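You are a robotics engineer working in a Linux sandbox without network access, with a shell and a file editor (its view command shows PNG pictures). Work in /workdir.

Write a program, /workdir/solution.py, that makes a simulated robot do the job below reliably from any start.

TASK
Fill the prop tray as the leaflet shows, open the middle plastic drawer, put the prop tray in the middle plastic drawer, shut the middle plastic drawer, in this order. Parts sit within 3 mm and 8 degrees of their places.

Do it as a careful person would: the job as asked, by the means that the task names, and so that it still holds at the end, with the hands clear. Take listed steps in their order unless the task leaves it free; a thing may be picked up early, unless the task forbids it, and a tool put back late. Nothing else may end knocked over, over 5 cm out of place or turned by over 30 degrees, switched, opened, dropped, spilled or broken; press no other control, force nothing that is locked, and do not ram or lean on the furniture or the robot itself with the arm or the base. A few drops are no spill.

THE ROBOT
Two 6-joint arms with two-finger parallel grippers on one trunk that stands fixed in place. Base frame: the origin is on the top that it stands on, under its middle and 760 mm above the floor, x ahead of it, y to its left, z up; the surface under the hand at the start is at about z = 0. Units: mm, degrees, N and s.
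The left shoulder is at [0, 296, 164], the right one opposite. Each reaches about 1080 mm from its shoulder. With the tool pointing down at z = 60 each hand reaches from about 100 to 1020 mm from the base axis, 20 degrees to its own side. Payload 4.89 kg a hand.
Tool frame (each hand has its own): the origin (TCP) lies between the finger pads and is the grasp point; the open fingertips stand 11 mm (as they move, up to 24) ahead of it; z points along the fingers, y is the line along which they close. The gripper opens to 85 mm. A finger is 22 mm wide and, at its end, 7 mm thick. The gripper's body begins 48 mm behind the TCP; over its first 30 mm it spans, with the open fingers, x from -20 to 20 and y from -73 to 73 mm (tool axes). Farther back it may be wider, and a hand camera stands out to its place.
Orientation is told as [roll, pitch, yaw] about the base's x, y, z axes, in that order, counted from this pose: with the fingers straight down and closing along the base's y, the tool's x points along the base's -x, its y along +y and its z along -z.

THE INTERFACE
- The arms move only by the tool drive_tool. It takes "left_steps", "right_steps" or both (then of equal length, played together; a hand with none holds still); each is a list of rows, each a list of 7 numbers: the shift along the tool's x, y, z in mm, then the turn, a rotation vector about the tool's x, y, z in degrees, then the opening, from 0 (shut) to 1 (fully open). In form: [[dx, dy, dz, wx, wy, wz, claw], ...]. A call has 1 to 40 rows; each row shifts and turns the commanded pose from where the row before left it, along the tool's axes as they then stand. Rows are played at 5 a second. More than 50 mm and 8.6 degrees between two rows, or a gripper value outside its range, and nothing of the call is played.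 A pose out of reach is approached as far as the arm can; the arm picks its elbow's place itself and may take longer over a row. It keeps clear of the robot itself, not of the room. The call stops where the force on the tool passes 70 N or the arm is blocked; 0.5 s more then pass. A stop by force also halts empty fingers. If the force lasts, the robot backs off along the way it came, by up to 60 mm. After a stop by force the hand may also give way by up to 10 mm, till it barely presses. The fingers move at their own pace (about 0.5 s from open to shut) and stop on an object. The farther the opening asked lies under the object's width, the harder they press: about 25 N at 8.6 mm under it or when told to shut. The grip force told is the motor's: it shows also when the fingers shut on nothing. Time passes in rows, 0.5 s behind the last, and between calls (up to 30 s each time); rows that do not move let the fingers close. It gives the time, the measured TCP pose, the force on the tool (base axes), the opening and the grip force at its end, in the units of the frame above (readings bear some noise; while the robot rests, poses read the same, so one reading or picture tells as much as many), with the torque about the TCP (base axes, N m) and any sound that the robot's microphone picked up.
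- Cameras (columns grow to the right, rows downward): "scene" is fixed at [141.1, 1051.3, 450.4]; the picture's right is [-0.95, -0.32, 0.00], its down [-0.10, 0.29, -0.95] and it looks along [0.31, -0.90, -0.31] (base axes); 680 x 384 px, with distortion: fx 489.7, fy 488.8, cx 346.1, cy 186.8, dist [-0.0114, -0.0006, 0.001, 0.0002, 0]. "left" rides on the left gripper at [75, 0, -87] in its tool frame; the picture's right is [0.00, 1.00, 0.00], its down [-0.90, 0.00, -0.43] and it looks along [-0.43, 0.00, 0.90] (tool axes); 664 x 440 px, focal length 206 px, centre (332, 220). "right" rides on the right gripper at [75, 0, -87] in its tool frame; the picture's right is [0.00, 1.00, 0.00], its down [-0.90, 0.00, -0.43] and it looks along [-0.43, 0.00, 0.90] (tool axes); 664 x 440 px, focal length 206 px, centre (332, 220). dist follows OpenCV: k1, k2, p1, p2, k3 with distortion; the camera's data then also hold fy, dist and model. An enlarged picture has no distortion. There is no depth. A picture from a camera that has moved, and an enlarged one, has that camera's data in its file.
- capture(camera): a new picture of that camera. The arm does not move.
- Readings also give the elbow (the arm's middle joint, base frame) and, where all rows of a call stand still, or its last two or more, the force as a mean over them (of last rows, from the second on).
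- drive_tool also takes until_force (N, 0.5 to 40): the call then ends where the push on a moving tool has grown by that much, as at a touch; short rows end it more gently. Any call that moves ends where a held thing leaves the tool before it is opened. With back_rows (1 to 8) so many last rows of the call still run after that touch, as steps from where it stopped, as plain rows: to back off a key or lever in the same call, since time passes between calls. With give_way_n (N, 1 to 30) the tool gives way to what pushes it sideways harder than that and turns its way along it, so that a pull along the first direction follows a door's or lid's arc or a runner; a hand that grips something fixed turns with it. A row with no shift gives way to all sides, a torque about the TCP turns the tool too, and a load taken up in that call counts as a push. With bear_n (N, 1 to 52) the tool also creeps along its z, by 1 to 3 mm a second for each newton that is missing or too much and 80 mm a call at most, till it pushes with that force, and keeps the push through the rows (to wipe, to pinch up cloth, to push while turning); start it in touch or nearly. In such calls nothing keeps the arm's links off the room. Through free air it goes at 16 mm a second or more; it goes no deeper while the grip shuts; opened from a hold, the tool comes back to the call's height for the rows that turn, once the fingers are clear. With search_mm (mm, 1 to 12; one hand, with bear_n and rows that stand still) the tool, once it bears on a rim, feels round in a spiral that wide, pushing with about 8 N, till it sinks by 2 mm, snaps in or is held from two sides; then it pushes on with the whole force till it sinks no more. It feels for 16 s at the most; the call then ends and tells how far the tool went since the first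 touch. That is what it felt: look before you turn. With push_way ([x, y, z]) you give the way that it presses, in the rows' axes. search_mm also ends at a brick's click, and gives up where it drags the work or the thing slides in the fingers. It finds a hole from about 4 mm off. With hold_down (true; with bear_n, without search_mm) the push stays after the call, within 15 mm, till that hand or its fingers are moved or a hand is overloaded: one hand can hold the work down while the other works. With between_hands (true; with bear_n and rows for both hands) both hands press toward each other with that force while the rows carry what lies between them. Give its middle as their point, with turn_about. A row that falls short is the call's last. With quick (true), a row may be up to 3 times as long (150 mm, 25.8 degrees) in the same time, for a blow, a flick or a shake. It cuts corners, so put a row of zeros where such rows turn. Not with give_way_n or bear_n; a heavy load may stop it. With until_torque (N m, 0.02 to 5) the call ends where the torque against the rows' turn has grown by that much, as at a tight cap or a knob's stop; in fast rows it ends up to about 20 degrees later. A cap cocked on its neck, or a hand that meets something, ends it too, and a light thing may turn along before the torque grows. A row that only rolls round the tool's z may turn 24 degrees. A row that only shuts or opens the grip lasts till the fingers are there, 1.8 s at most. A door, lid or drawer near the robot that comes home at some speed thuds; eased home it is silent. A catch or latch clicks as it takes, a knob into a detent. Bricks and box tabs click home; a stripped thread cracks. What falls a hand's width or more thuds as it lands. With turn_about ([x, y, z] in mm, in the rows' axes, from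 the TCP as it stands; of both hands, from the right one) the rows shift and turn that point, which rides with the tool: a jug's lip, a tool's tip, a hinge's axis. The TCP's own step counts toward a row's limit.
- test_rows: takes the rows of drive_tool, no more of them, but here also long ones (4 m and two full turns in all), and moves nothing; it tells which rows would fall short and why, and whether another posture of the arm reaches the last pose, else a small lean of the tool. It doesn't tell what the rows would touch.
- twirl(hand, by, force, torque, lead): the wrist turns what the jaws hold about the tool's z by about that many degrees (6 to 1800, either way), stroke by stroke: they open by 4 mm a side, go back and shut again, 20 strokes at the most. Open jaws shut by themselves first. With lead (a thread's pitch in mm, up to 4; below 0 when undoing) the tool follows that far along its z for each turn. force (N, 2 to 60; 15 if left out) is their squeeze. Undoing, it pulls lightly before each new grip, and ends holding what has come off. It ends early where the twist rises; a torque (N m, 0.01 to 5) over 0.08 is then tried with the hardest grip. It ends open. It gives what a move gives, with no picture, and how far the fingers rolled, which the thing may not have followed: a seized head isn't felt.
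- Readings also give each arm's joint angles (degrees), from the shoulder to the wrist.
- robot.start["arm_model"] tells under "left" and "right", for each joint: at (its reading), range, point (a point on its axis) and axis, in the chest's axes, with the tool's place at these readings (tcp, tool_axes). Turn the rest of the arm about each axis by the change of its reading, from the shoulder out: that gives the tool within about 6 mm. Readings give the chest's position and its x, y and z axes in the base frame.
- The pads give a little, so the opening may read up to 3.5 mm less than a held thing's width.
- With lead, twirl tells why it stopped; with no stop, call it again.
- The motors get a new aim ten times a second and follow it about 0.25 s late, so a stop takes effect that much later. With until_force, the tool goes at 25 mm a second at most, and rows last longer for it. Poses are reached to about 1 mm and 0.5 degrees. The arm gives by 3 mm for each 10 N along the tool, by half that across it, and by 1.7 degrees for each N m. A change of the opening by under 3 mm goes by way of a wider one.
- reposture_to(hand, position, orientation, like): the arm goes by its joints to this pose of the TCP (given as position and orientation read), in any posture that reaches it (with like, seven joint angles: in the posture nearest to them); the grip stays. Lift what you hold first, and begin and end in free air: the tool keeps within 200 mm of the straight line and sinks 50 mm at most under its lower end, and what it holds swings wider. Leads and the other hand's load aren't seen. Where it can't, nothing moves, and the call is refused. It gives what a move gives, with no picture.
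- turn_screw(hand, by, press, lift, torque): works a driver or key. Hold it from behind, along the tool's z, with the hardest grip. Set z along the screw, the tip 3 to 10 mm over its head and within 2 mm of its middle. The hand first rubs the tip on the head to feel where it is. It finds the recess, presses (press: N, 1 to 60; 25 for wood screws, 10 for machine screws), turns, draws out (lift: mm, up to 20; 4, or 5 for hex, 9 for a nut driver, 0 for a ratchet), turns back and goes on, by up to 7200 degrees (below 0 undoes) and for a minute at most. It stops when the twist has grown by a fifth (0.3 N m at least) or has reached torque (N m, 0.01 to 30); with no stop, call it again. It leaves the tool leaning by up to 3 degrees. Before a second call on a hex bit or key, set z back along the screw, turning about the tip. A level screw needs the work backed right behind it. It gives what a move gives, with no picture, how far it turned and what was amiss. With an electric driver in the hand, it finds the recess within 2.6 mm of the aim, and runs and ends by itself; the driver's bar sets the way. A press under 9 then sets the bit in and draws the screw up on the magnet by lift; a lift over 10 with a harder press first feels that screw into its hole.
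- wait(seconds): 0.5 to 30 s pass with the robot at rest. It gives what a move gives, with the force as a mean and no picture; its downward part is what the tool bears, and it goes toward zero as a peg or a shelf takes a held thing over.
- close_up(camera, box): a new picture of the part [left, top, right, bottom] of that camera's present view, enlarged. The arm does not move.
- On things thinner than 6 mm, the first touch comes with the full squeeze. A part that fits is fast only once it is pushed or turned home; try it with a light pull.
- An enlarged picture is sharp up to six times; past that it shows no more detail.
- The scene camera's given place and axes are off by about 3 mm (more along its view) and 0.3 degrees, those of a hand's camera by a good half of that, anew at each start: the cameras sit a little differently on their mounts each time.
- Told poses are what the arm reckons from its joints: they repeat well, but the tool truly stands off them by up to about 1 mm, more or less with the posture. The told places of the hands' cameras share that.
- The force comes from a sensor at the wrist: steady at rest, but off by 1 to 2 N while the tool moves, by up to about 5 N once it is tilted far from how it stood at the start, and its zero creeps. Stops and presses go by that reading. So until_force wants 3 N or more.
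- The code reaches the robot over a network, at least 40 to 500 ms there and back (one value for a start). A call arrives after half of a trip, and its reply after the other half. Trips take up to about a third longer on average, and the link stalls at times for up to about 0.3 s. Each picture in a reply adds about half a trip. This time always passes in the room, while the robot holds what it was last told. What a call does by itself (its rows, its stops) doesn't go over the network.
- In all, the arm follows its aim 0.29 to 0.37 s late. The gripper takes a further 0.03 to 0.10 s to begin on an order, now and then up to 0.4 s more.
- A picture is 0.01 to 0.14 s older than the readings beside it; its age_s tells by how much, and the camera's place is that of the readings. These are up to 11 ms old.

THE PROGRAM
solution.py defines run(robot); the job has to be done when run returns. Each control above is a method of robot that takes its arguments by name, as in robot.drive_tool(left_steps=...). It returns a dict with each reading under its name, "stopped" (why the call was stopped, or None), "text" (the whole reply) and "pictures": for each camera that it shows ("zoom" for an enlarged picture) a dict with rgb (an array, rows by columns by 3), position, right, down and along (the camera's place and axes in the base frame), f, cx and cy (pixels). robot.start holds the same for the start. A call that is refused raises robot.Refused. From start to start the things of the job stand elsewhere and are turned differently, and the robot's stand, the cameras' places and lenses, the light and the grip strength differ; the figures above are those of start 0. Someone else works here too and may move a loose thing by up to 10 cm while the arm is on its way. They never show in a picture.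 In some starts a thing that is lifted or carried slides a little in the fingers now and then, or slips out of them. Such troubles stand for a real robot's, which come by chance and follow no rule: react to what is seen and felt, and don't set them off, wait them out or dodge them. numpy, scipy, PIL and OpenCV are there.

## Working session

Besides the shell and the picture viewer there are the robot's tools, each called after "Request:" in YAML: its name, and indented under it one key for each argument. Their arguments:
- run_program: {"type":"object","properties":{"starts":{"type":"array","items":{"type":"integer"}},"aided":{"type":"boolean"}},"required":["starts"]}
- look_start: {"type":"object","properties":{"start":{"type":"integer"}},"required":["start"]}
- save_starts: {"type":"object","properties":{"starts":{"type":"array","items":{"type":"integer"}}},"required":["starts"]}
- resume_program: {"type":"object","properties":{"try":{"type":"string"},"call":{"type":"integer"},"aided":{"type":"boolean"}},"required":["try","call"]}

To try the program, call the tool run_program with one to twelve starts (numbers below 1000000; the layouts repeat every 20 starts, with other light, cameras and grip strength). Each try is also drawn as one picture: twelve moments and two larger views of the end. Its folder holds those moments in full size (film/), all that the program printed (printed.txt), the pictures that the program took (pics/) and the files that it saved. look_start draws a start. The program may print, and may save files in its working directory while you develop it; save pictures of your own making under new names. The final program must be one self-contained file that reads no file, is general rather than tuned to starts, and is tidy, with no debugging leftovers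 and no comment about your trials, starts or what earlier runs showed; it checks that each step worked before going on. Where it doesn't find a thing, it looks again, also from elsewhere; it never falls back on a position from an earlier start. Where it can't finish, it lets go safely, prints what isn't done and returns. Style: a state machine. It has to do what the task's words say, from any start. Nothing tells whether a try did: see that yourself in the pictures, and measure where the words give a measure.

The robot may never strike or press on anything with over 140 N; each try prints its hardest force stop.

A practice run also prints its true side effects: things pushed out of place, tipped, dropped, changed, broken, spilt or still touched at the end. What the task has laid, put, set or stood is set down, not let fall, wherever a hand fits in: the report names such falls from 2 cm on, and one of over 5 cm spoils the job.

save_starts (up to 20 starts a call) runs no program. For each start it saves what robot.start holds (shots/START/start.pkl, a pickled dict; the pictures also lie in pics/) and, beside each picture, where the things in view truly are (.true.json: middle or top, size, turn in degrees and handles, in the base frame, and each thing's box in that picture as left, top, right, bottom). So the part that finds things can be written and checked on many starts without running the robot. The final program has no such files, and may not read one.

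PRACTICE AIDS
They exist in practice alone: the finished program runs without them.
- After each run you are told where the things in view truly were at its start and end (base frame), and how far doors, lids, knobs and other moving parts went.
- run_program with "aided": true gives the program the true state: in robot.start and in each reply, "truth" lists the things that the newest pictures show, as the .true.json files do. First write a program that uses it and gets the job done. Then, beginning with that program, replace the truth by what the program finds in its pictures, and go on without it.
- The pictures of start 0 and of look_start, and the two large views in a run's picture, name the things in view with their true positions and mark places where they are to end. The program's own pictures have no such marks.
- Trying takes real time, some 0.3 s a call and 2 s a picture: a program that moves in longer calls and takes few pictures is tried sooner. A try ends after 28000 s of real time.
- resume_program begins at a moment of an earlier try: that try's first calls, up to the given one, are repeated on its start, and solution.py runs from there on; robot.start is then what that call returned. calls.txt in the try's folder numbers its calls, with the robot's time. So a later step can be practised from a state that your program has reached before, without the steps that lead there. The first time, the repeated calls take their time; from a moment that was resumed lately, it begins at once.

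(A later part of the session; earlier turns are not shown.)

```bash
cd /workdir && sed -n 481,1000p src/50_job.py
```

```text
        self.missed.pop()
        del self.lost[self.place.kind]
        self.expect_free(rig.move(hand, shift(z=12) @ pose, 6))
        self.expect_free(rig.move(hand, backed_off(shift(z=12) @ pose, 110)))
        self.expect_held()
        return State.PLACE if grasp.direct else State.SET_ASIDE if kind is self.place.kind else State.HAND_OVER

    def tool_in_part(self):
        """Look how the part sits in the fingers now.  Returns the tool's pose in its frame."""
        rig, kind, tool = self.rig, self.grasp.kind, self.grasp.tool
        view = rig.look(self.hand, bounds(kind, rig.pose(self.hand) @ inverse(tool), 12))
        thing = view.tool @ inverse(tool)
        if kind in DIVIDERS:
            fit = fit_outline([view], kind.hulls, "redness", thing, (10, 0.3, 0, 0, 0, 0.3), 5, within=0.6)
        else:
            fit = fit_part([view], kind, thing, (4, 1, 1, 0, 1, 4))
            if fit.support > 0.6 and abs((fit.pose - thing)[2, 3]) > 4.5:
                return inverse(fit.pose) @ view.tool
            fit = fit_part([view], kind, thing, (4, 1, 0, 0, 0, 4))
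        print("   held", kind.name, np.round([*(inverse(thing) @ fit.pose)[:3, 3], *rotation_of(inverse(thing) @ fit.pose), fit.support, fit.seen], 2))
        slide = inverse(thing) @ fit.pose if fit.support > 0.5 else np.eye(4)
        along = tool[:3, 0] @ slide[:3, 3]
        if kind not in DIVIDERS and abs(along) < 2:  # hardly more than the picture is sure of
            along *= 0.4
        return inverse(shift(*along * tool[:3, 0]) @ turn(z=yaw_of(slide))) @ tool

    def put_in_place(self):
        grasp, kind, rig, hand, scene = self.grasp, self.grasp.kind, self.rig, self.hand, self.scene
        way = self.way_to_tray(grasp, rig.aim[hand])
        if way is None:
            raise Trouble(f"no way to the tray with the {kind.name}")
        route, place = way
        self.expect_free(rig.follow(hand, route))
        self.locate_tray([bounds(kind, rig.pose(hand) @ inverse(grasp.tool), 3)])
        self.expect_free(rig.move(hand, shift(z=62) @ scene.tray @ place @ grasp.tool))
        self.expect_held()
        tool = self.tool_in_part()
        if kind in DIVIDERS:
            self.slot_in(scene.tray @ place, tool)
        else:
            pose = scene.tray @ shift(y=self.place.offset) @ place @ shift(-kind.settle) @ tool
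            pose = self.clear_of_dividers(pose, rig.gap(hand) + 3.3)
            self.come_down(pose, (26, 9))
            self.set_down(pose)
        scene.filled[self.place] = np.eye(4)
        return State.INSPECT

    def clear_of_dividers(self, pose, gap):
        """The pose, raised until the sloping backs of fingers that are so far apart keep off the dividers."""
        lowest = self.scene.tray[2, 3] + 24.8 - 1.27 * max(0, (CELL_WIDTH - gap) / 2 - 8.2)
        return shift(z=max(0, lowest + tip_reach(self.place.kind.width) - pose[2, 3])) @ pose

    def slot_in(self, target, tool):
        """Dip one end of a divider into its slot, slide it against the wall, level it and push it home."""
        rig, hand = self.rig, self.hand
        way = np.sign(tool[0, 0])
        corner = shift(way * self.grasp.kind.size[0] / 2, 0, -10)
        dip = way * np.degrees(7 / self.grasp.kind.size[0])

        def pose(back, height, lean, aside=0.0):
            return target @ corner @ shift(-way * back, aside, height) @ turn(y=lean) @ inverse(corner) @ tool

        self.come_down(pose(2, 0, dip), (45, 33))
        for aside in (0, 1.3, -1.3):
            self.feel_to(pose(2, 24, dip, aside), force=10)
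            if not rig.move(hand, pose(2, 15, dip, aside), 2, until_force=4):
                break
        else:
            raise Trouble("the divider does not find its slot")
        self.expect_free(rig.move(hand, pose(0.7, 14.7, dip, aside), 1))
        self.expect_free(rig.move(hand, pose(-0.5, 14.4, dip, aside), 1))
        self.feel_to(pose(-0.8, 8, dip, aside), 1.5, 5)
        rig.move(hand, pose(-0.3, -2, 0, aside), 1.2, until_force=6)
        depth = (rig.pose(hand) - pose(0, 0, 0))[2, 3]
        print("   depth", round(depth, 2), aside)
        if depth > 8:
            raise Trouble("the divider does not go into its slots")
        self.let_go(10)
        if abs(depth) > 1.2:  # it may have slid in the fingers
            top = target @ tips_on(self.place.kind, tool)
            rig.grip(hand, 0)
            depth = self.touch_down(top, 8)
            print("   tamped", round(depth, 2))
            self.expect_free(rig.move(hand, shift(z=50) @ top))
            if depth > 1.5:
                self.lost[self.place.kind] = target[:3, 3]
                raise Trouble("the divider does not go home")

    def adjust(self):
        """Take hold of a toy that lies off its place, and shift it there."""
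        rig, hand, kind = self.rig, self.hand, self.place.kind
        self.nudges[self.place] += 1
        target, miss = self.scene.tray @ self.place.pose, self.scene.filled[self.place]
        print("   adjust", kind.name, np.round([*miss[:2, 3], yaw_of(miss)], 1))
        tools = sorted((tool_on(kind, spin) for spin in (0, 180)), key=lambda tool: askew(target @ tool, rig.pose(hand)))
        gap = kind.width + 6
        tool = next((tool for tool in tools if self.can_bring(hand, shift(z=62) @ target @ tool, gap)), tools[0])
        if kind is BAR:
            top = tips_on(kind, tool)
            self.drag(target @ miss @ top, target @ top)
            return State.INSPECT
        start = self.clear_of_dividers(target @ miss @ tool, CELL_WIDTH)
        self.bring(hand, shift(z=62) @ start, gap)
        self.come_down(start, (26, 0))
        rig.grip(hand, kind.width - 5)
        end = at_height(target @ shift(y=self.place.offset) @ tool, start[2, 3])
        self.expect_free(rig.move(hand, shift(z=4) @ start, 2))
        self.come_down(end, (4,))
        self.set_down(end)
        return State.INSPECT

    def roll_back(self):
        """With the fingertips on its top, roll a round toy back to its place."""
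        kind, target = self.place.kind, self.scene.tray @ self.place.pose
        self.nudges[self.place] += 1
        start = min((self.scene.filled[self.place] @ tips_on(kind, tool_on(kind, spin)) for spin in (90, -90)),
                    key=lambda tool: askew(target @ tool, self.rig.pose(self.hand)))
        self.drag(target @ start, target @ shift(y=-2 * start[1, 3]) @ start)
        return State.INSPECT

    # ---- the drawer

    def drawer_tool(self, point, reach, gap, twists):
        """A hand that can go with this point of the drawer all the way, and its pose with the drawer shut."""
        options = []
        for hand in HANDS:
            room = self.free_room(hand, gap, without=("handle", "drawer"))
            for slope, skew, twist in itertools.product((20, 30, 40, 50), range(-40, 41, 10), twists):
                tool = point @ turn(y=slope) @ turn(z=skew) @ turn(y=-90) @ DOWN @ turn(z=twist) @ shift(z=-reach)
                least = min(room.clearance(self.scene.cabinet @ shift(-out) @ tool @ shift(z=-back))
                            for out, back in ((5, 0), (0, 40), (70, 0), (140, 0), (TRAVEL, 0), (TRAVEL, 40)))
                if least > 4:
                    options.append((2 * slope + abs(skew) - min(least, 20), hand, tool))
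        if not options:
            raise Trouble("the drawer is out of reach")
        return min(options, key=lambda option: option[0])[1:]

    def open_drawer(self):
        rig = self.rig
        self.locate_cabinet()
        hand, tool = self.drawer_tool(PULL_POINT, 17, 38, (90, -90))
        start = self.scene.cabinet @ shift(-self.scene.drawer_out) @ tool
        self.bring(hand, start @ shift(z=-40), 38)
        self.feel_to(start)
        rig.grip(hand, 0)
        stopped = "the fingers did not close on the drawer's handle alone"
        if 3 < rig.gap(hand) < 15:
            stopped = rig.glide(hand, [self.scene.cabinet @ shift(-TRAVEL, 0, -0.5) @ tool], 5, until_force=15)
            self.scene.drawer_out = max(0, -(inverse(self.scene.cabinet) @ rig.pose(hand) @ inverse(tool))[0, 3])
        rig.grip(hand, 38)
        self.expect_free(rig.move(hand, rig.aim[hand] @ shift(z=-40)) or stopped)
        return State.STOW

    def locate_drawer(self):
        """Look into the open drawer.  Returns where it stands."""
        drawer = self.scene.cabinet @ shift(-self.scene.drawer_out)
        self.hover(apply(drawer, [(35, 0, 330)]), yaw_of(drawer) + np.array([0, 30, -30]))
        fit = fit_outline([self.rig.look(self.hand)], (DRAWER_RIM, HANDLE), "pale", drawer, reach=20,
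                          hidden=[apply(self.scene.cabinet, box((-25, 330), (-135, 135), (0, 287)))])
        print("   drawer", np.round([*(inverse(drawer) @ fit.pose)[:2, 3], yaw_of(inverse(drawer) @ fit.pose), fit.support], 2))
        self.scene.drawer_out = -(inverse(self.scene.cabinet) @ fit.pose)[0, 3] if fit.support > 0.5 else self.handle_out()
        if self.scene.drawer_out < TRAVEL - 10 or fit.support <= 0.5:
            raise Trouble("the drawer is not open")
        return fit.pose

    def handle_out(self):
        """How far the middle handle stands out from the others, seen from straight over them."""
        self.locate_cabinet()
        view = self.rig.look(self.hand, apply(self.scene.cabinet, box((-self.scene.drawer_out - 50, 20), (-60, 60), (176,))))
        outs = np.arange(-10, self.scene.drawer_out + 40, 0.25)
        lines = apply(self.scene.cabinet, box(HANDLE[:, 0].min() - outs, (-4, 0, 4), (176,))).reshape(len(outs), 3, 3)
        plastic = np.median(view.sample(view.paint("pale"), view.project(lines)), axis=1) > 0.5
        print("   handle out", outs[plastic.argmin()])
        return max(0.0, outs[plastic.argmin()])

    def stow(self):
        """Carry the tray into the drawer, if possible with the toys that roll at the front, within reach."""
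        rig, scene, drawer = self.rig, self.scene, self.locate_drawer()
        body = balls(box(np.linspace(-92, 92, 7), np.linspace(-74, 74, 6), (15, 40)), 15)
        for spin, hand in itertools.product((90, -90), (self.hand, OTHER[self.hand])):
            tool = TRAY_TAB @ turn(z=spin) @ DOWN @ shift(z=-tip_reach(6))
            end = drawer @ TRAY_STOWED @ turn(z=-spin)
            above = shift(*-28 * drawer[:2, 0], 85) @ end
            lookout = self.over_tray(lean_and_twist(scene.tray @ tool)[1])
            room = self.free_room(hand, 6, load=moved(inverse(tool), body))
            route = room.route(shift(z=20) @ scene.tray @ tool, above @ tool)
            if (route and self.can_bring(hand, lookout)
                    and self.free_room(hand, 22, without=("drawer",)).allows([scene.tray @ tool, end @ tool], 3)):
                break
        else:
            raise Trouble("no hand can take the tray to the drawer")
        self.bring(hand, lookout)
        planned = scene.tray
        self.locate_tray()
        if apart(planned, scene.tray) > 4 or askew(planned, scene.tray) > 2:
            return State.INSPECT
        rig.opening[hand] = 20
        self.expect_free(rig.move(hand, shift(z=40) @ scene.tray @ tool, 12))
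        self.come_down(scene.tray @ tool, (15, 0))
        rig.grip(hand, 0)
        if not 3 < rig.gap(hand) < 10:
            raise Trouble("the fingers did not close on the tray's tab")
        self.carry_tray([shift(z=20) @ rig.aim[hand], *route], end)
        return State.INSPECT

    def carry_tray(self, route, end):
        """Take the tray along a route and set it down at the end pose, or back where it stood if it meets something."""
        rig, scene, hand = self.rig, self.scene, self.hand
        tool = inverse(scene.tray) @ rig.pose(hand)
        stopped = rig.glide(hand, route, 5)
        if not stopped:
            carried = rig.pose(hand) @ inverse(tool)
            fit = fit_tray([rig.look(hand)], carried, self.tall_toys(carried), (0.5, 3, 8, 3, 0, 0.5))
            print("   carried", np.round([*(inverse(carried) @ fit.pose)[:3, 3], *rotation_of(inverse(carried) @ fit.pose), fit.support, fit.seen], 2))
            if fit.support > 0.7:
                tool = inverse(fit.pose) @ rig.pose(hand)
            route.append(shift(z=72) @ end @ tool)
            stopped = rig.glide(hand, [route[-1], shift(z=18) @ end @ tool], 5, until_force=5)
        if stopped and rig.holds(hand):
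            rig.glide(hand, route[np.argmin([apart(pose, rig.pose(hand)) for pose in route])::-1], 5)
        elif length((rig.pose(hand) - end @ tool)[:2, 3]) < 35:
            scene.tray, self.stowed = end, True
        if rig.holds(hand):
            rig.move(hand, shift(z=-5) @ scene.tray @ tool, 1, until_force=4)
        print("   stowed", (inverse(end @ tool) @ rig.pose(hand))[:3, 3])
        self.let_go(12)
        self.expect_free(stopped)

    def shut_drawer(self):
        """Push the drawer home with shut fingers, so slowly that nothing in it rolls."""
        rig = self.rig
        hand, tool = self.drawer_tool(PUSH_POINT, tip_reach(0), 0, (0, 90, -90, 180))
        self.bring(hand, self.scene.cabinet @ shift(-self.scene.drawer_out) @ tool @ shift(z=-40), 0)
        for out, step in ((max(self.scene.drawer_out - 8, 14), 2), (14, 4), (0.5 - 1.5 * min(self.visits[State.SHUT], 3), 1)):
            stopped = rig.glide(hand, [self.scene.cabinet @ shift(-out) @ tool], step, until_force=8)
            if stopped:
                break
        self.scene.drawer_out = max(0, -(inverse(self.scene.cabinet) @ rig.pose(hand) @ inverse(tool))[0, 3])
        print("   pushed", (inverse(self.scene.cabinet) @ rig.pose(hand) @ inverse(tool))[:3, 3])
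        self.expect_free(rig.move(hand, rig.pose(hand) @ shift(z=-50)))
        self.scene.drawer_out = self.handle_out()
        if self.scene.drawer_out > 3:
            raise Trouble("the drawer is not shut")
        self.shut = True
        return State.WITHDRAW

    # ---- when things go wrong, and the end

    def recover(self):
        """Get the hand clear, and choose where to take up the job again."""
        rig, hand = self.rig, self.hand
        if self.grasp is not None:
            if rig.holds(hand):
                self.expect_free(rig.move(hand, backed_off(rig.pose(hand), 110), 6))
                return State.SET_ASIDE
            self.lost[self.place.kind], self.grasp = rig.pose(hand)[:3, 3], None
        self.stray = None
        rig.grip(hand, max(rig.gap(hand) + 4, 8))
        back = rig.pose(hand) @ shift(z=-40 * (rig.pose(hand)[2, 3] < 250))
        rig.glide(hand, [back, at_height(back, max(back[2, 3], 100))], until_force=15)
        self.turn_wrist(hand, False)
        if self.stowed:
            return State.SHUT if self.visits[State.SHUT] or self.visits[State.RECOVER] > 2 else State.INSPECT
        return State.SEARCH if self.place and self.place.kind in self.lost else State.SURVEY

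    def search(self):
        """Look from three sides for a part that has fallen or lies amiss; by the cabinet, look under it."""
        scene, kind, views = self.scene, self.place.kind, []
        spot = shift(*self.lost.pop(kind)[:2])
        twist = lean_and_twist(self.rig.pose(self.hand))[1]
        for side in (-1, 0, 1):
            if scene.under_cabinet(apply(spot, upright((0, 40)))):
                self.bring_camera([spot @ turn(z=yaw_of(scene.cabinet) + side * skew) @ sloped(slope) @ shift(z=-220)
                                   for slope in (35, 45) for skew in (30, 15, 0)])
            else:
                self.hover(apply(spot @ turn(z=40 * self.visits[State.SEARCH] + 120 * side), box((70,), (0,), (200, 290, 380))),
                           twist + np.array([0, 60, -60, 120, -120, 180]))
            views.append(self.rig.look(self.hand, apply(spot, upright((0, 170)))))
        screens = [*scene.screens(), *scene.settled_parts(), *(apply(pose, kind.body) for pose in scene.spares),
                   apply(scene.tray, TAB_BODY)]
        self.stray = find_stray(views, kind, spot[:3, 3], screens)
        scene.views = scene.views[:8] + views
        return State.PICK if self.stray else State.SURVEY

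    def draw_out(self):
        """Pinch the end of a part under the cabinet and draw it forward.  Flatter fingers get deeper under it."""
        rig, (kind, thing), cabinet = self.rig, self.stray, self.scene.cabinet
        self.lost[self.place.kind] = thing[:3, 3]
        x, y, _ = np.array(kind.size) / 2
        edge, corners = (apply(inverse(cabinet) @ thing, frame((-x, x), (-y, y), 0, count)) for count in (60, 2))
        end = np.sort(corners[:, 0])[1]
        slope, depth, pull = (22.5, min(end + 10, 33), 40) if end > 10 else (43, min(end + 14, 15), 70)
        if end > depth:
            raise Trouble(f"the {kind.name} lies too far under the cabinet")
        sides = edge[edge[:, 0] < depth + 3, 1]
        gap, tips = min(np.ptp(sides) + 7, FULL_GAP), cabinet @ shift(depth, sides.min() + np.ptp(sides) / 2, 10)
        pose, steep = (tips @ sloped(angle) @ shift(z=-tip_reach(gap)) for angle in (slope, 43))
        out = shift(*-pull * cabinet[:3, 0])
        above = shift(z=70) @ out @ pose @ shift(z=-40)
        hand = max(HANDS, key=lambda hand: self.free_room(hand, gap).clearance(out @ steep))
        print("   draw", hand, slope, round(end, 1), round(gap))
        self.turn_wrist(hand, slope < 40)
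        self.bring(hand, above, gap)
        self.come_down(out @ pose, (10, 5))
        rig.move(hand, shift(z=-4) @ out @ pose, 0.3, until_force=4)
        pose = at_height(pose, rig.pose(hand)[2, 3] + slope / 25)
        rig.move(hand, shift(z=2) @ out @ pose)
        self.feel_to(shift(*UP - 8 * cabinet[:3, 0]) @ pose, 2, 10)
        rig.move(hand, pose, 0.6, until_force=8)
        print("   short by", (inverse(cabinet) @ (pose - rig.pose(hand)))[:3, 3])
        if apart(pose, rig.pose(hand)) > max(2, depth - end - 4):
            raise Trouble(f"the fingers do not get round the {kind.name}")
        rig.grip(hand, kind.width - 4)
        rig.move(hand, shift(z=2) @ out @ pose, 2, until_force=15)
        self.lost[self.place.kind] = (thing + rig.pose(hand) - pose)[:3, 3]
        rig.grip(hand, gap)
        self.feel_to(above, force=10)
        self.turn_wrist(hand, False)
        return State.SEARCH

    def slide_clear(self):
        """Slide a flat part to where the fingers can get round it."""
        (kind, thing), scene = self.stray, self.scene
        self.lost[self.place.kind] = thing[:3, 3]
        fittings, (x, y, _) = scene.fittings(), np.array(kind.size) / 2
        edge = balls(frame((-x, x), (-y, y), 0, 13), 0)
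        tools = [tips_on(kind, flat(along * x, across * y, spin) @ DOWN) for across, along, spin
                 in itertools.product((0, 0.6, -0.6), (0, 0.4, -0.4, 0.8, -0.8), (0, 180, 90, 270))]
        for far, bearing in itertools.product((20, 35, 55, 80, 110), yaw_of(thing) + np.arange(0, 360, 30)):
            way = [thing, *straight(thing, shift(*apply(turn(z=bearing), (far, 0, 0))) @ thing, 5)]
            if (leeway(fittings, edge, way) < min(leeway(fittings, edge, way[:1]), 1) - 1
                    or scene.crowding(apply(way[-1], edge[:, :3]), bounds(kind, thing, 4)) > 2
                    or not any(cost < 190 for cost, _ in self.grasps(kind, way[-1]))):
                continue
            for tool, hand in itertools.product(tools, (self.hand, OTHER[self.hand])):
                poses = [pose @ tool for pose in way]
                if (leeway(fittings, hand_balls(0), poses) > 1.5 and self.free_room(hand, 0).allows(poses)
                        and all(apart(poses[0], old) > 4 for old in self.missed)
                        and self.can_bring(hand, poses[0] @ shift(z=-60), 0)):
                    print("   slide", far, round(bearing), np.round(tool[:2, 3]))
                    self.missed.append(poses[0])
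                    self.hand = hand
                    self.drag(poses[0], poses[-1])
                    return State.SEARCH
        raise Trouble(f"the {kind.name} cannot be got at")

    def meetings(self):
        """Poses in which one hand shows a toppled divider to the other, with the grasp in which that one takes it."""
        grasp, kind, taker = self.grasp, self.place.kind, OTHER[self.hand]
        for x, y, yaw, flip, spin in itertools.product((400, 330, 470), (0, -80, 80), (0, 25, -25), (0, 180), (0, 180)):
            shown = flat(x, y, yaw + 90 - 90 * SIDE[self.hand], 150) @ turn(x=-45)
            pose, thing = shown @ turn(z=flip) @ grasp.tool, shown @ turn(x=90)
            held_at = (inverse(thing) @ pose)[0, 3]
            yield pose, Grasp(taker, kind, thing, tool_on(kind, spin, held_at - np.copysign(48, held_at)), 3, 24)

    def hand_over(self):
        """Pass a divider that is held by its edges to the other hand, which takes it by its faces."""
        rig, giver, load = self.rig, self.hand, self.grasp.load
        for pose, grasp in self.meetings():
            end, room = grasp.thing @ grasp.tool, self.room(grasp.hand, grasp.gap, other_at=pose)
            if (self.free_room(grasp.hand, grasp.gap).allows([end])
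                    and self.room(giver, load=load).allows([pose, pose @ shift(z=-90)])
                    and self.room(giver, load=load).route(rig.aim[giver], pose)
                    and room.route(rig.aim[grasp.hand], end @ shift(z=-80))):
                break
        else:
            raise Trouble("the hands cannot meet")
        self.travel(giver, pose, load)
        rig.grip(grasp.hand, grasp.gap)
        self.travel(grasp.hand, end @ shift(z=-80))
        stopped = rig.move(grasp.hand, end, 5, until_force=5)
        if not stopped:
            rig.grip(grasp.hand, 0)
        if rig.holds(grasp.hand) and rig.gap(grasp.hand) < 6:
            self.hand, self.grasp = grasp.hand, grasp
        idle = OTHER[self.hand]
        rig.grip(idle, 32)
        self.expect_free(rig.move(idle, rig.aim[idle] @ shift(z=-90), 10))
        self.park(idle)
        if self.hand == giver:
            raise Trouble("the other hand did not get the divider")
        return State.SET_ASIDE

    def set_aside(self):
        """Lay a part that is held awkwardly on a free spot, from where it can be taken properly."""
        grasp, kind = self.grasp, self.grasp.kind
        room = self.free_room(self.hand, grasp.width + 10, load=grasp.load)
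        rooms = [self.free_room(hand, kind.width + 20) for hand in HANDS]
        proper = [(other, tool) for other in rooms for tool in (tool_on(kind, 0), tool_on(kind, 180))
                  if self.placings(other, tool)]
        spots = self.scene.free_spots(max(kind.size[0] / 2 + 15, 60), self.rig.pose(self.hand)[:3, 3])
        for spot, extra in itertools.product(spots, (0, 45, -45, 90, -90)):
            thing = flat(*spot[:2], yaw_of(grasp.thing) + extra, kind.size[2] / 2)
            pose = thing @ grasp.tool
            if (room.allows([pose, shift(z=75) @ pose], 25)
                    and any(other.allows([thing @ tool, shift(z=110) @ thing @ tool], 25) for other, tool in proper)
                    and room.route(self.rig.aim[self.hand], shift(z=75) @ pose)):
                self.travel(self.hand, shift(z=75) @ pose, grasp.load)
                self.come_down(pose, (12,))
                self.set_down(shift(z=-4) @ pose if kind in STRIPS else pose)
                self.stray = kind, thing
                return State.PICK
        raise Trouble(f"no free spot for the {kind.name}")

    def withdraw(self):
        """Put down what may still be held, and take the hands away."""
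        if self.rig.holds(self.hand):
            self.rig.move(self.hand, at_height(self.rig.aim[self.hand], 20), 4, until_force=4)
            self.let_go(8)
        for hand in (self.hand, OTHER[self.hand]):
            self.park(hand)
        return State.END


def run(robot):
    Job(robot).run()
```

```bash
cd /workdir && cat src/00_head.py src/10_shapes.py src/45_scene.py
```

```text
"""Fill the prop tray as the leaflet shows and put it away in the middle drawer.

Units are mm, degrees, N and s.  A pose is a 4 x 4 matrix in the robot's base frame.
"""
import functools
import itertools
from dataclasses import dataclass, replace
from enum import Enum, auto

import cv2
import numpy as np
from scipy import ndimage
from scipy.spatial import ConvexHull
from scipy.spatial.transform import Rotation

HANDS = ("left", "right")
OTHER = {"left": "right", "right": "left"}
SIDE = {"left": 1, "right": -1}
UP = np.array([0.0, 0.0, 1.0])


class Trouble(Exception):
    """A step did not work out."""


# ---------------------------------------------------------------- poses

def shift(x=0.0, y=0.0, z=0.0):
    pose = np.eye(4)
    pose[:3, 3] = x, y, z
    return pose


def turn(x=0.0, y=0.0, z=0.0):
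    """The pose of a rotation vector."""
    pose = np.eye(4)
    pose[:3, :3] = cv2.Rodrigues(np.radians([x, y, z]))[0]
    return pose


def flat(x, y, yaw, z=0.0):
    return shift(x, y, z) @ turn(z=yaw)


def inverse(pose):
    return np.linalg.inv(pose)


def apply(pose, points):
    return np.asarray(points, float) @ pose[:3, :3].T + pose[:3, 3]


def yaw_of(pose):
    return float(np.degrees(np.arctan2(pose[1, 0], pose[0, 0])))


def rotation_of(pose):
    return Rotation.from_matrix(pose[:3, :3]).as_rotvec(degrees=True)


def wrap(angle, period=360.0):
    return (angle + period / 2) % period - period / 2


def length(vector):
    return float(np.linalg.norm(vector))


def unit(vector):
    return np.asarray(vector, float) / max(length(vector), 1e-9)


def at_height(pose, z):
    return shift(z=z - pose[2, 3]) @ pose


def apart(first, second):
    return length(first[:3, 3] - second[:3, 3])


def askew(first, second):
    return length(rotation_of(inverse(first) @ second))


DOWN = turn(y=180)  # the tool with its fingers straight down, closing along y


# ---------------------------------------------------------------- the things of the job

def box(xs, ys, zs):
    return np.array(list(itertools.product(xs, ys, zs)), float).reshape(-1, 3)


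def block(long, wide, high):
    return box((-long / 2, long / 2), (-wide / 2, wide / 2), (-high / 2, high / 2))


def lathe(*profile):
    """Points on a body turned about its x axis, from (x, radius) pairs."""
    angles = np.linspace(0, 2 * np.pi, 36, endpoint=False)
    return np.array([(x, r * np.cos(a), r * np.sin(a)) for x, r in profile for a in angles])


def lying(pitch, *hulls):
    """A tapered body as it lies: its axis rises toward the thick end."""
    return tuple(apply(shift(20) @ turn(y=-pitch) @ shift(-20), hull) for hull in hulls)


def upright(*profile):
    """Points on a body turned about its z axis, from (z, radius) pairs."""
    return lathe(*profile)[:, [1, 2, 0]]


@dataclass(frozen=True, eq=False)
class Kind:
    """A kind of thing.  Its frame sits in its middle, with x along it and z up."""
    name: str
    size: tuple
    paint: str           # the colour class that shows it (see View.paint)
    hulls: tuple         # convex pieces that make up its outline
    period: float = 360  # it looks the same after a turn by this much about z
    grip_x: float = 0.0  # where along it the fingers take it
    grip_z: float = 0.0  # how high over its middle the fingertips end
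    width: float = 0.0   # its width there
    settle: float = 0.0  # how far it settles along x when it is let go, since its thin end droops in the fingers

    @property
    def points(self):
        return np.vstack(self.hulls)

    @property
    def body(self):
        """Its points and the ground under them."""
        return np.vstack([self.points, self.points * (1, 1, 0) - self.size[2] / 2 * UP])


LONG = Kind("long divider", (123, 3, 20), "white", (block(123, 3, 20),), 180, 0, -4, 3)
SHORT = Kind("short divider", (77, 3, 20), "white", (block(77, 3, 20),), 180, 0, -4, 3)
PEPPER = Kind("pepper", (102, 45, 45), "red", lying(
    4.8, lathe((-50.5, 4), (-49.7, 9), (-48.3, 11.8), (-46.3, 13.7), (-41, 15.8), (-33, 17.2), (-17, 18.9),
               (-2, 20.3), (14, 22.5), (21.5, 23.1), (29, 22.8), (37, 21), (39.5, 18.8), (41.5, 14))),
    360, 6, -3.5, 42.6)
EGGPLANT = Kind("eggplant", (91, 32, 31), "violet", lying(
    4.1, lathe((-38, 5), (-35, 7.5), (-28, 10.2), (-14, 12.2), (0, 13.7), (21, 15.5), (28, 15.4), (35, 14.4),
               (38.2, 13.8), (40.7, 12.1), (42.7, 9.8), (44.2, 5.8), (45.2, 1)),
    lathe((-45.3, 2.5), (-44, 3.8), (-38, 5))),
    360, 16, -2.5, 31.3, -1.8)
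CARROT = Kind("carrot", (114, 40, 40), "carrot", lying(
    12.7, lathe((-59.3, 0.6), (-58.3, 2.2), (-56.8, 3.2), (-54.8, 4.1), (-28, 11), (-9, 15.6), (0, 17.7),
                (9, 19.2), (19, 20), (24, 19.1), (28, 17.8), (32, 14), (34, 10)),
    lathe((34, 6), (40, 7), (50, 10.2), (54, 9.5), (57, 5))),
    360, 16, -3, 40, -1.8)
LEMON = Kind("lemon", (70, 51, 51), "yellow", (
    lathe((-31, 7.8), (-28.5, 12), (-25.5, 15.8), (-20.5, 19.8), (-15.5, 22.5), (-10, 24.1), (-5, 25),
          (0, 25.3), (5, 25), (10, 24.1), (15.5, 22.5), (20.5, 19.8), (25.5, 15.6), (28.5, 11.7), (31, 7.8)),
    lathe((-35, 1), (-34.3, 3.8), (-33, 5.8), (-31, 7.8), (31, 7.8), (33, 5.8), (34.3, 3.8), (35, 1))),
    180, 0, -5, 51)
BAR = Kind("wooden bar", (62, 32, 15), "blue", (
    np.vstack([block(61.8, 31.8, 10), block(60.3, 30.3, 13.4), block(57, 27, 15)]),), 180, 0, 2.5, 32)
POD = Kind("coffee pod", (46, 46, 44), "lid", (upright((22, 22.6)),), 1, 0, 0, 45)
DIVIDERS = (LONG, SHORT)
TOPPLED = {kind: Kind(kind.name, (kind.size[0], 20, 3), "white", (block(kind.size[0], 20, 3),), 180, 0, -1, 20)
           for kind in DIVIDERS}  # dividers that lie on their side
STRIPS = (*DIVIDERS, *TOPPLED.values())

TRAY_FLOOR, TRAY_RIM, RACK_TOP = 4.0, 22.0, 12.0
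TRAY_BODY = (box((-106, 106), (-88, 88), (0, TRAY_RIM)),)  # its frame lies in its underside
TAB_BODY = box((19, 27), (-26, 26), (TRAY_RIM, 56))        # the tray is carried by it
TRAY_WALLS = (*(box((x - 1.5, x + 1.5), (-88, 88), (0, TRAY_RIM)) for x in (-104.5, 23, 104.5)),
              *(box((x, 106), (y - 1.5, y + 1.5), (0, TRAY_RIM)) for x, y in ((-106, -86.5), (23, 28.8), (-106, 86.5))))
RACK_BODY = (box((-69, 69), (-63.5, 63.5), (0, RACK_TOP)),)
LEAFLET_SHEET = (np.vstack([box((0,), (-212, 212), (0,)), box((153,), (-212, 212), (259,))]),)
LEAFLET_STAND = np.vstack([*LEAFLET_SHEET, box((190,), (-212, 212), (0,))])
CABINET_SHELL = np.array([  # its frame lies on the table under the handles, and x is the way that drawers shut
    (min(x + back, 329), side * max(y - inset, 0), z)
    for x, y in ((16.1, 0), (17.5, 62), (21.8, 124.5), (25.5, 133.2), (34, 137), (317, 137), (329, 124.5))
    for z, back, inset in ((28.6, -1.7, 3.2), (281.8, 0, 0), (287.7, 3.2, 3.2)) for side in (-1, 1)])
LOW_HANDLE, HANDLE, TOP_HANDLE = (np.array([
    (21 - (26 - inset) * np.cos(a), (54 - inset) * np.sin(a), top - drop)
    for a in np.radians(range(-90, 91, 10)) for inset, drop in ((0, 10), (3, 0))]) for top in (105, 186, 267))
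CABINET_BODY = (CABINET_SHELL, LOW_HANDLE, HANDLE, TOP_HANDLE)
DRAWER_RIM = np.array([(x, side * y, 184) for x, y in ((17.9, 108.4), (21.3, 116.3), (29.2, 119.7), (260, 119.7))
                       for side in (-1, 1)])

FULL_GAP = 85.0


def tip_reach(gap):
    """How far the fingertips stand ahead of the TCP: they swing forward as they close."""
    return np.sqrt(57.5 ** 2 - (gap / 2 - 5.5) ** 2) - 33


def finger_pads(gap):
    """The two pads in the tool's frame: plates with rounded tips."""
    tip, corner = tip_reach(gap), 4.7
    edge = [(10.9, tip - 37.5)] + [(10.9 - corner * (1 - np.cos(a)), tip - corner * (1 - np.sin(a)))
                                   for a in np.radians([0, 22.5, 45, 67.5, 90])]
    pad = np.array([(way * x, y, z) for x, z in edge for way in (-1, 1) for y in (gap / 2, gap / 2 + 6.5)])
    return pad, pad * (1, -1, 1)


# ---------------------------------------------------------------- what is known of the table

@dataclass(frozen=True, eq=False)
class Place:
    """Where the leaflet has a part, in the tray's frame."""
    kind: Kind
    x: float
    y: float
    offset: float = 0.0  # a part that can roll only one way is aimed so far the other way

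    @property
    def pose(self):
        return shift(self.x, self.y, TRAY_FLOOR + self.kind.size[2] / 2)


LEAFLET = (Place(LONG, -41, 28.8), Place(LONG, -41, -28.8),
           Place(SHORT, 64, -28.8),
           Place(EGGPLANT, -41, 0), Place(PEPPER, -41, 57.6), Place(CARROT, -41, -57.6),
           Place(BAR, 64, 0), Place(POD, 64, 57.6), Place(LEMON, 64, -57.6, 0.9))


class Scene:
    """Where the things have been seen, and the room that they leave."""

    def __init__(self):
        self.views = []   # of the whole table
        self.cabinet = self.leaflet = self.rack = self.tray = None
        self.drawer_out = 0.0
        self.stock = {}   # kind: poses of the loose parts
        self.spares = []  # poses of the doubles that are left alone
        self.filled = {}  # place: how the part lies in it

    def furniture(self):
        """The tall obstacles, by name."""
        solids = {name: Solid(points) for name, points in CAMERA_POSTS.items()}
        if self.leaflet is not None:
            solids["leaflet"] = Solid(LEAFLET_STAND, self.leaflet)
        if self.cabinet is not None:
            drawer = self.cabinet @ shift(-self.drawer_out)
            solids.update(cabinet=Solid(CABINET_SHELL, self.cabinet), handle=Solid(HANDLE, drawer),
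                          low_handle=Solid(LOW_HANDLE, self.cabinet), top_handle=Solid(TOP_HANDLE, self.cabinet))
            if self.drawer_out > 5:
                solids["drawer"] = Solid(np.vstack([DRAWER_RIM, DRAWER_RIM - 66 * UP]), drawer)
        return solids

    def settled_parts(self):
        """Hulls of the parts in the tray and in the rack."""
        parts = [(place.kind, self.tray @ place.pose) for place in self.filled]
        parts += [(kind, pose) for kind in DIVIDERS for pose in self.stock.get(kind, [])]
        return [apply(pose, kind.body) for kind, pose in parts]

    def fittings(self):
        """The low obstacles whose shape is known: the tray and the rack, with what is in them."""
        return [Solid(*RACK_BODY, self.rack @ shift(z=-2)), *(Solid(hull) for hull in self.settled_parts()),
                *(Solid(wall, self.tray) for wall in (*TRAY_WALLS, TAB_BODY))]

    def screens(self):
        """Hulls of what hides or mimics the parts: the cabinet, the leaflet and the blocks under the cabinet."""
        blocks = [apply(self.cabinet, box((-8, 60), (side * 78, side * 160), (0, 30))) for side in (-1, 1)]
        return [apply(self.cabinet, CABINET_SHELL), apply(self.leaflet, LEAFLET_STAND), *blocks]

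    def under_cabinet(self, points):
        x, y, _ = apply(inverse(self.cabinet), points).T
        return bool(np.any((x > 22) & (np.abs(y) < 90)))

    def crowding(self, points, taken):
        """How many of these points may meet unknown things; `taken` is the hull of the part that is wanted."""
        free = points[:, 2] > CLUTTER_TOP
        free |= (np.abs(apply(inverse(self.rack), points)[:, :2]) < (84, 78)).all(axis=1)
        free |= (np.abs(apply(inverse(self.tray), points)[:, :2]) < (124, 106)).all(axis=1)
        known = [(taken, -np.inf), (apply(self.rack, box((-72, 72), (-66, 66), (0, 33))), 35),
                 (apply(self.tray, box((-109, 109), (-91, 91), (0, 40))), 57)]
        for view in self.views:
            pixels = view.project(points)
            free |= view.sample(view.paint("table") & view.open, pixels) > 0.5
            for hull, top in known:
                polygon = cv2.convexHull(view.project(hull).astype(np.float32))
                free |= (points[:, 2] > top) & [cv2.pointPolygonTest(polygon, tuple(at), False) > 0 for at in pixels]
        return int(np.sum(~free))

    def free_spots(self, radius, near):
        """Points with bare table all round them, the nearest first."""
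        bare = np.max([view.sample(view.paint("table") & view.open, view.project(GRID)) for view in self.views], axis=0)
        bare[(np.abs(apply(inverse(self.tray), GRID)[..., :2]) < (110, 92)).all(axis=2)] = 0
        space = ndimage.distance_transform_edt(bare > 0.5) * CELL
        return sorted(GRID[::3, ::3][space[::3, ::3] > radius], key=lambda spot: length(spot - near))
```

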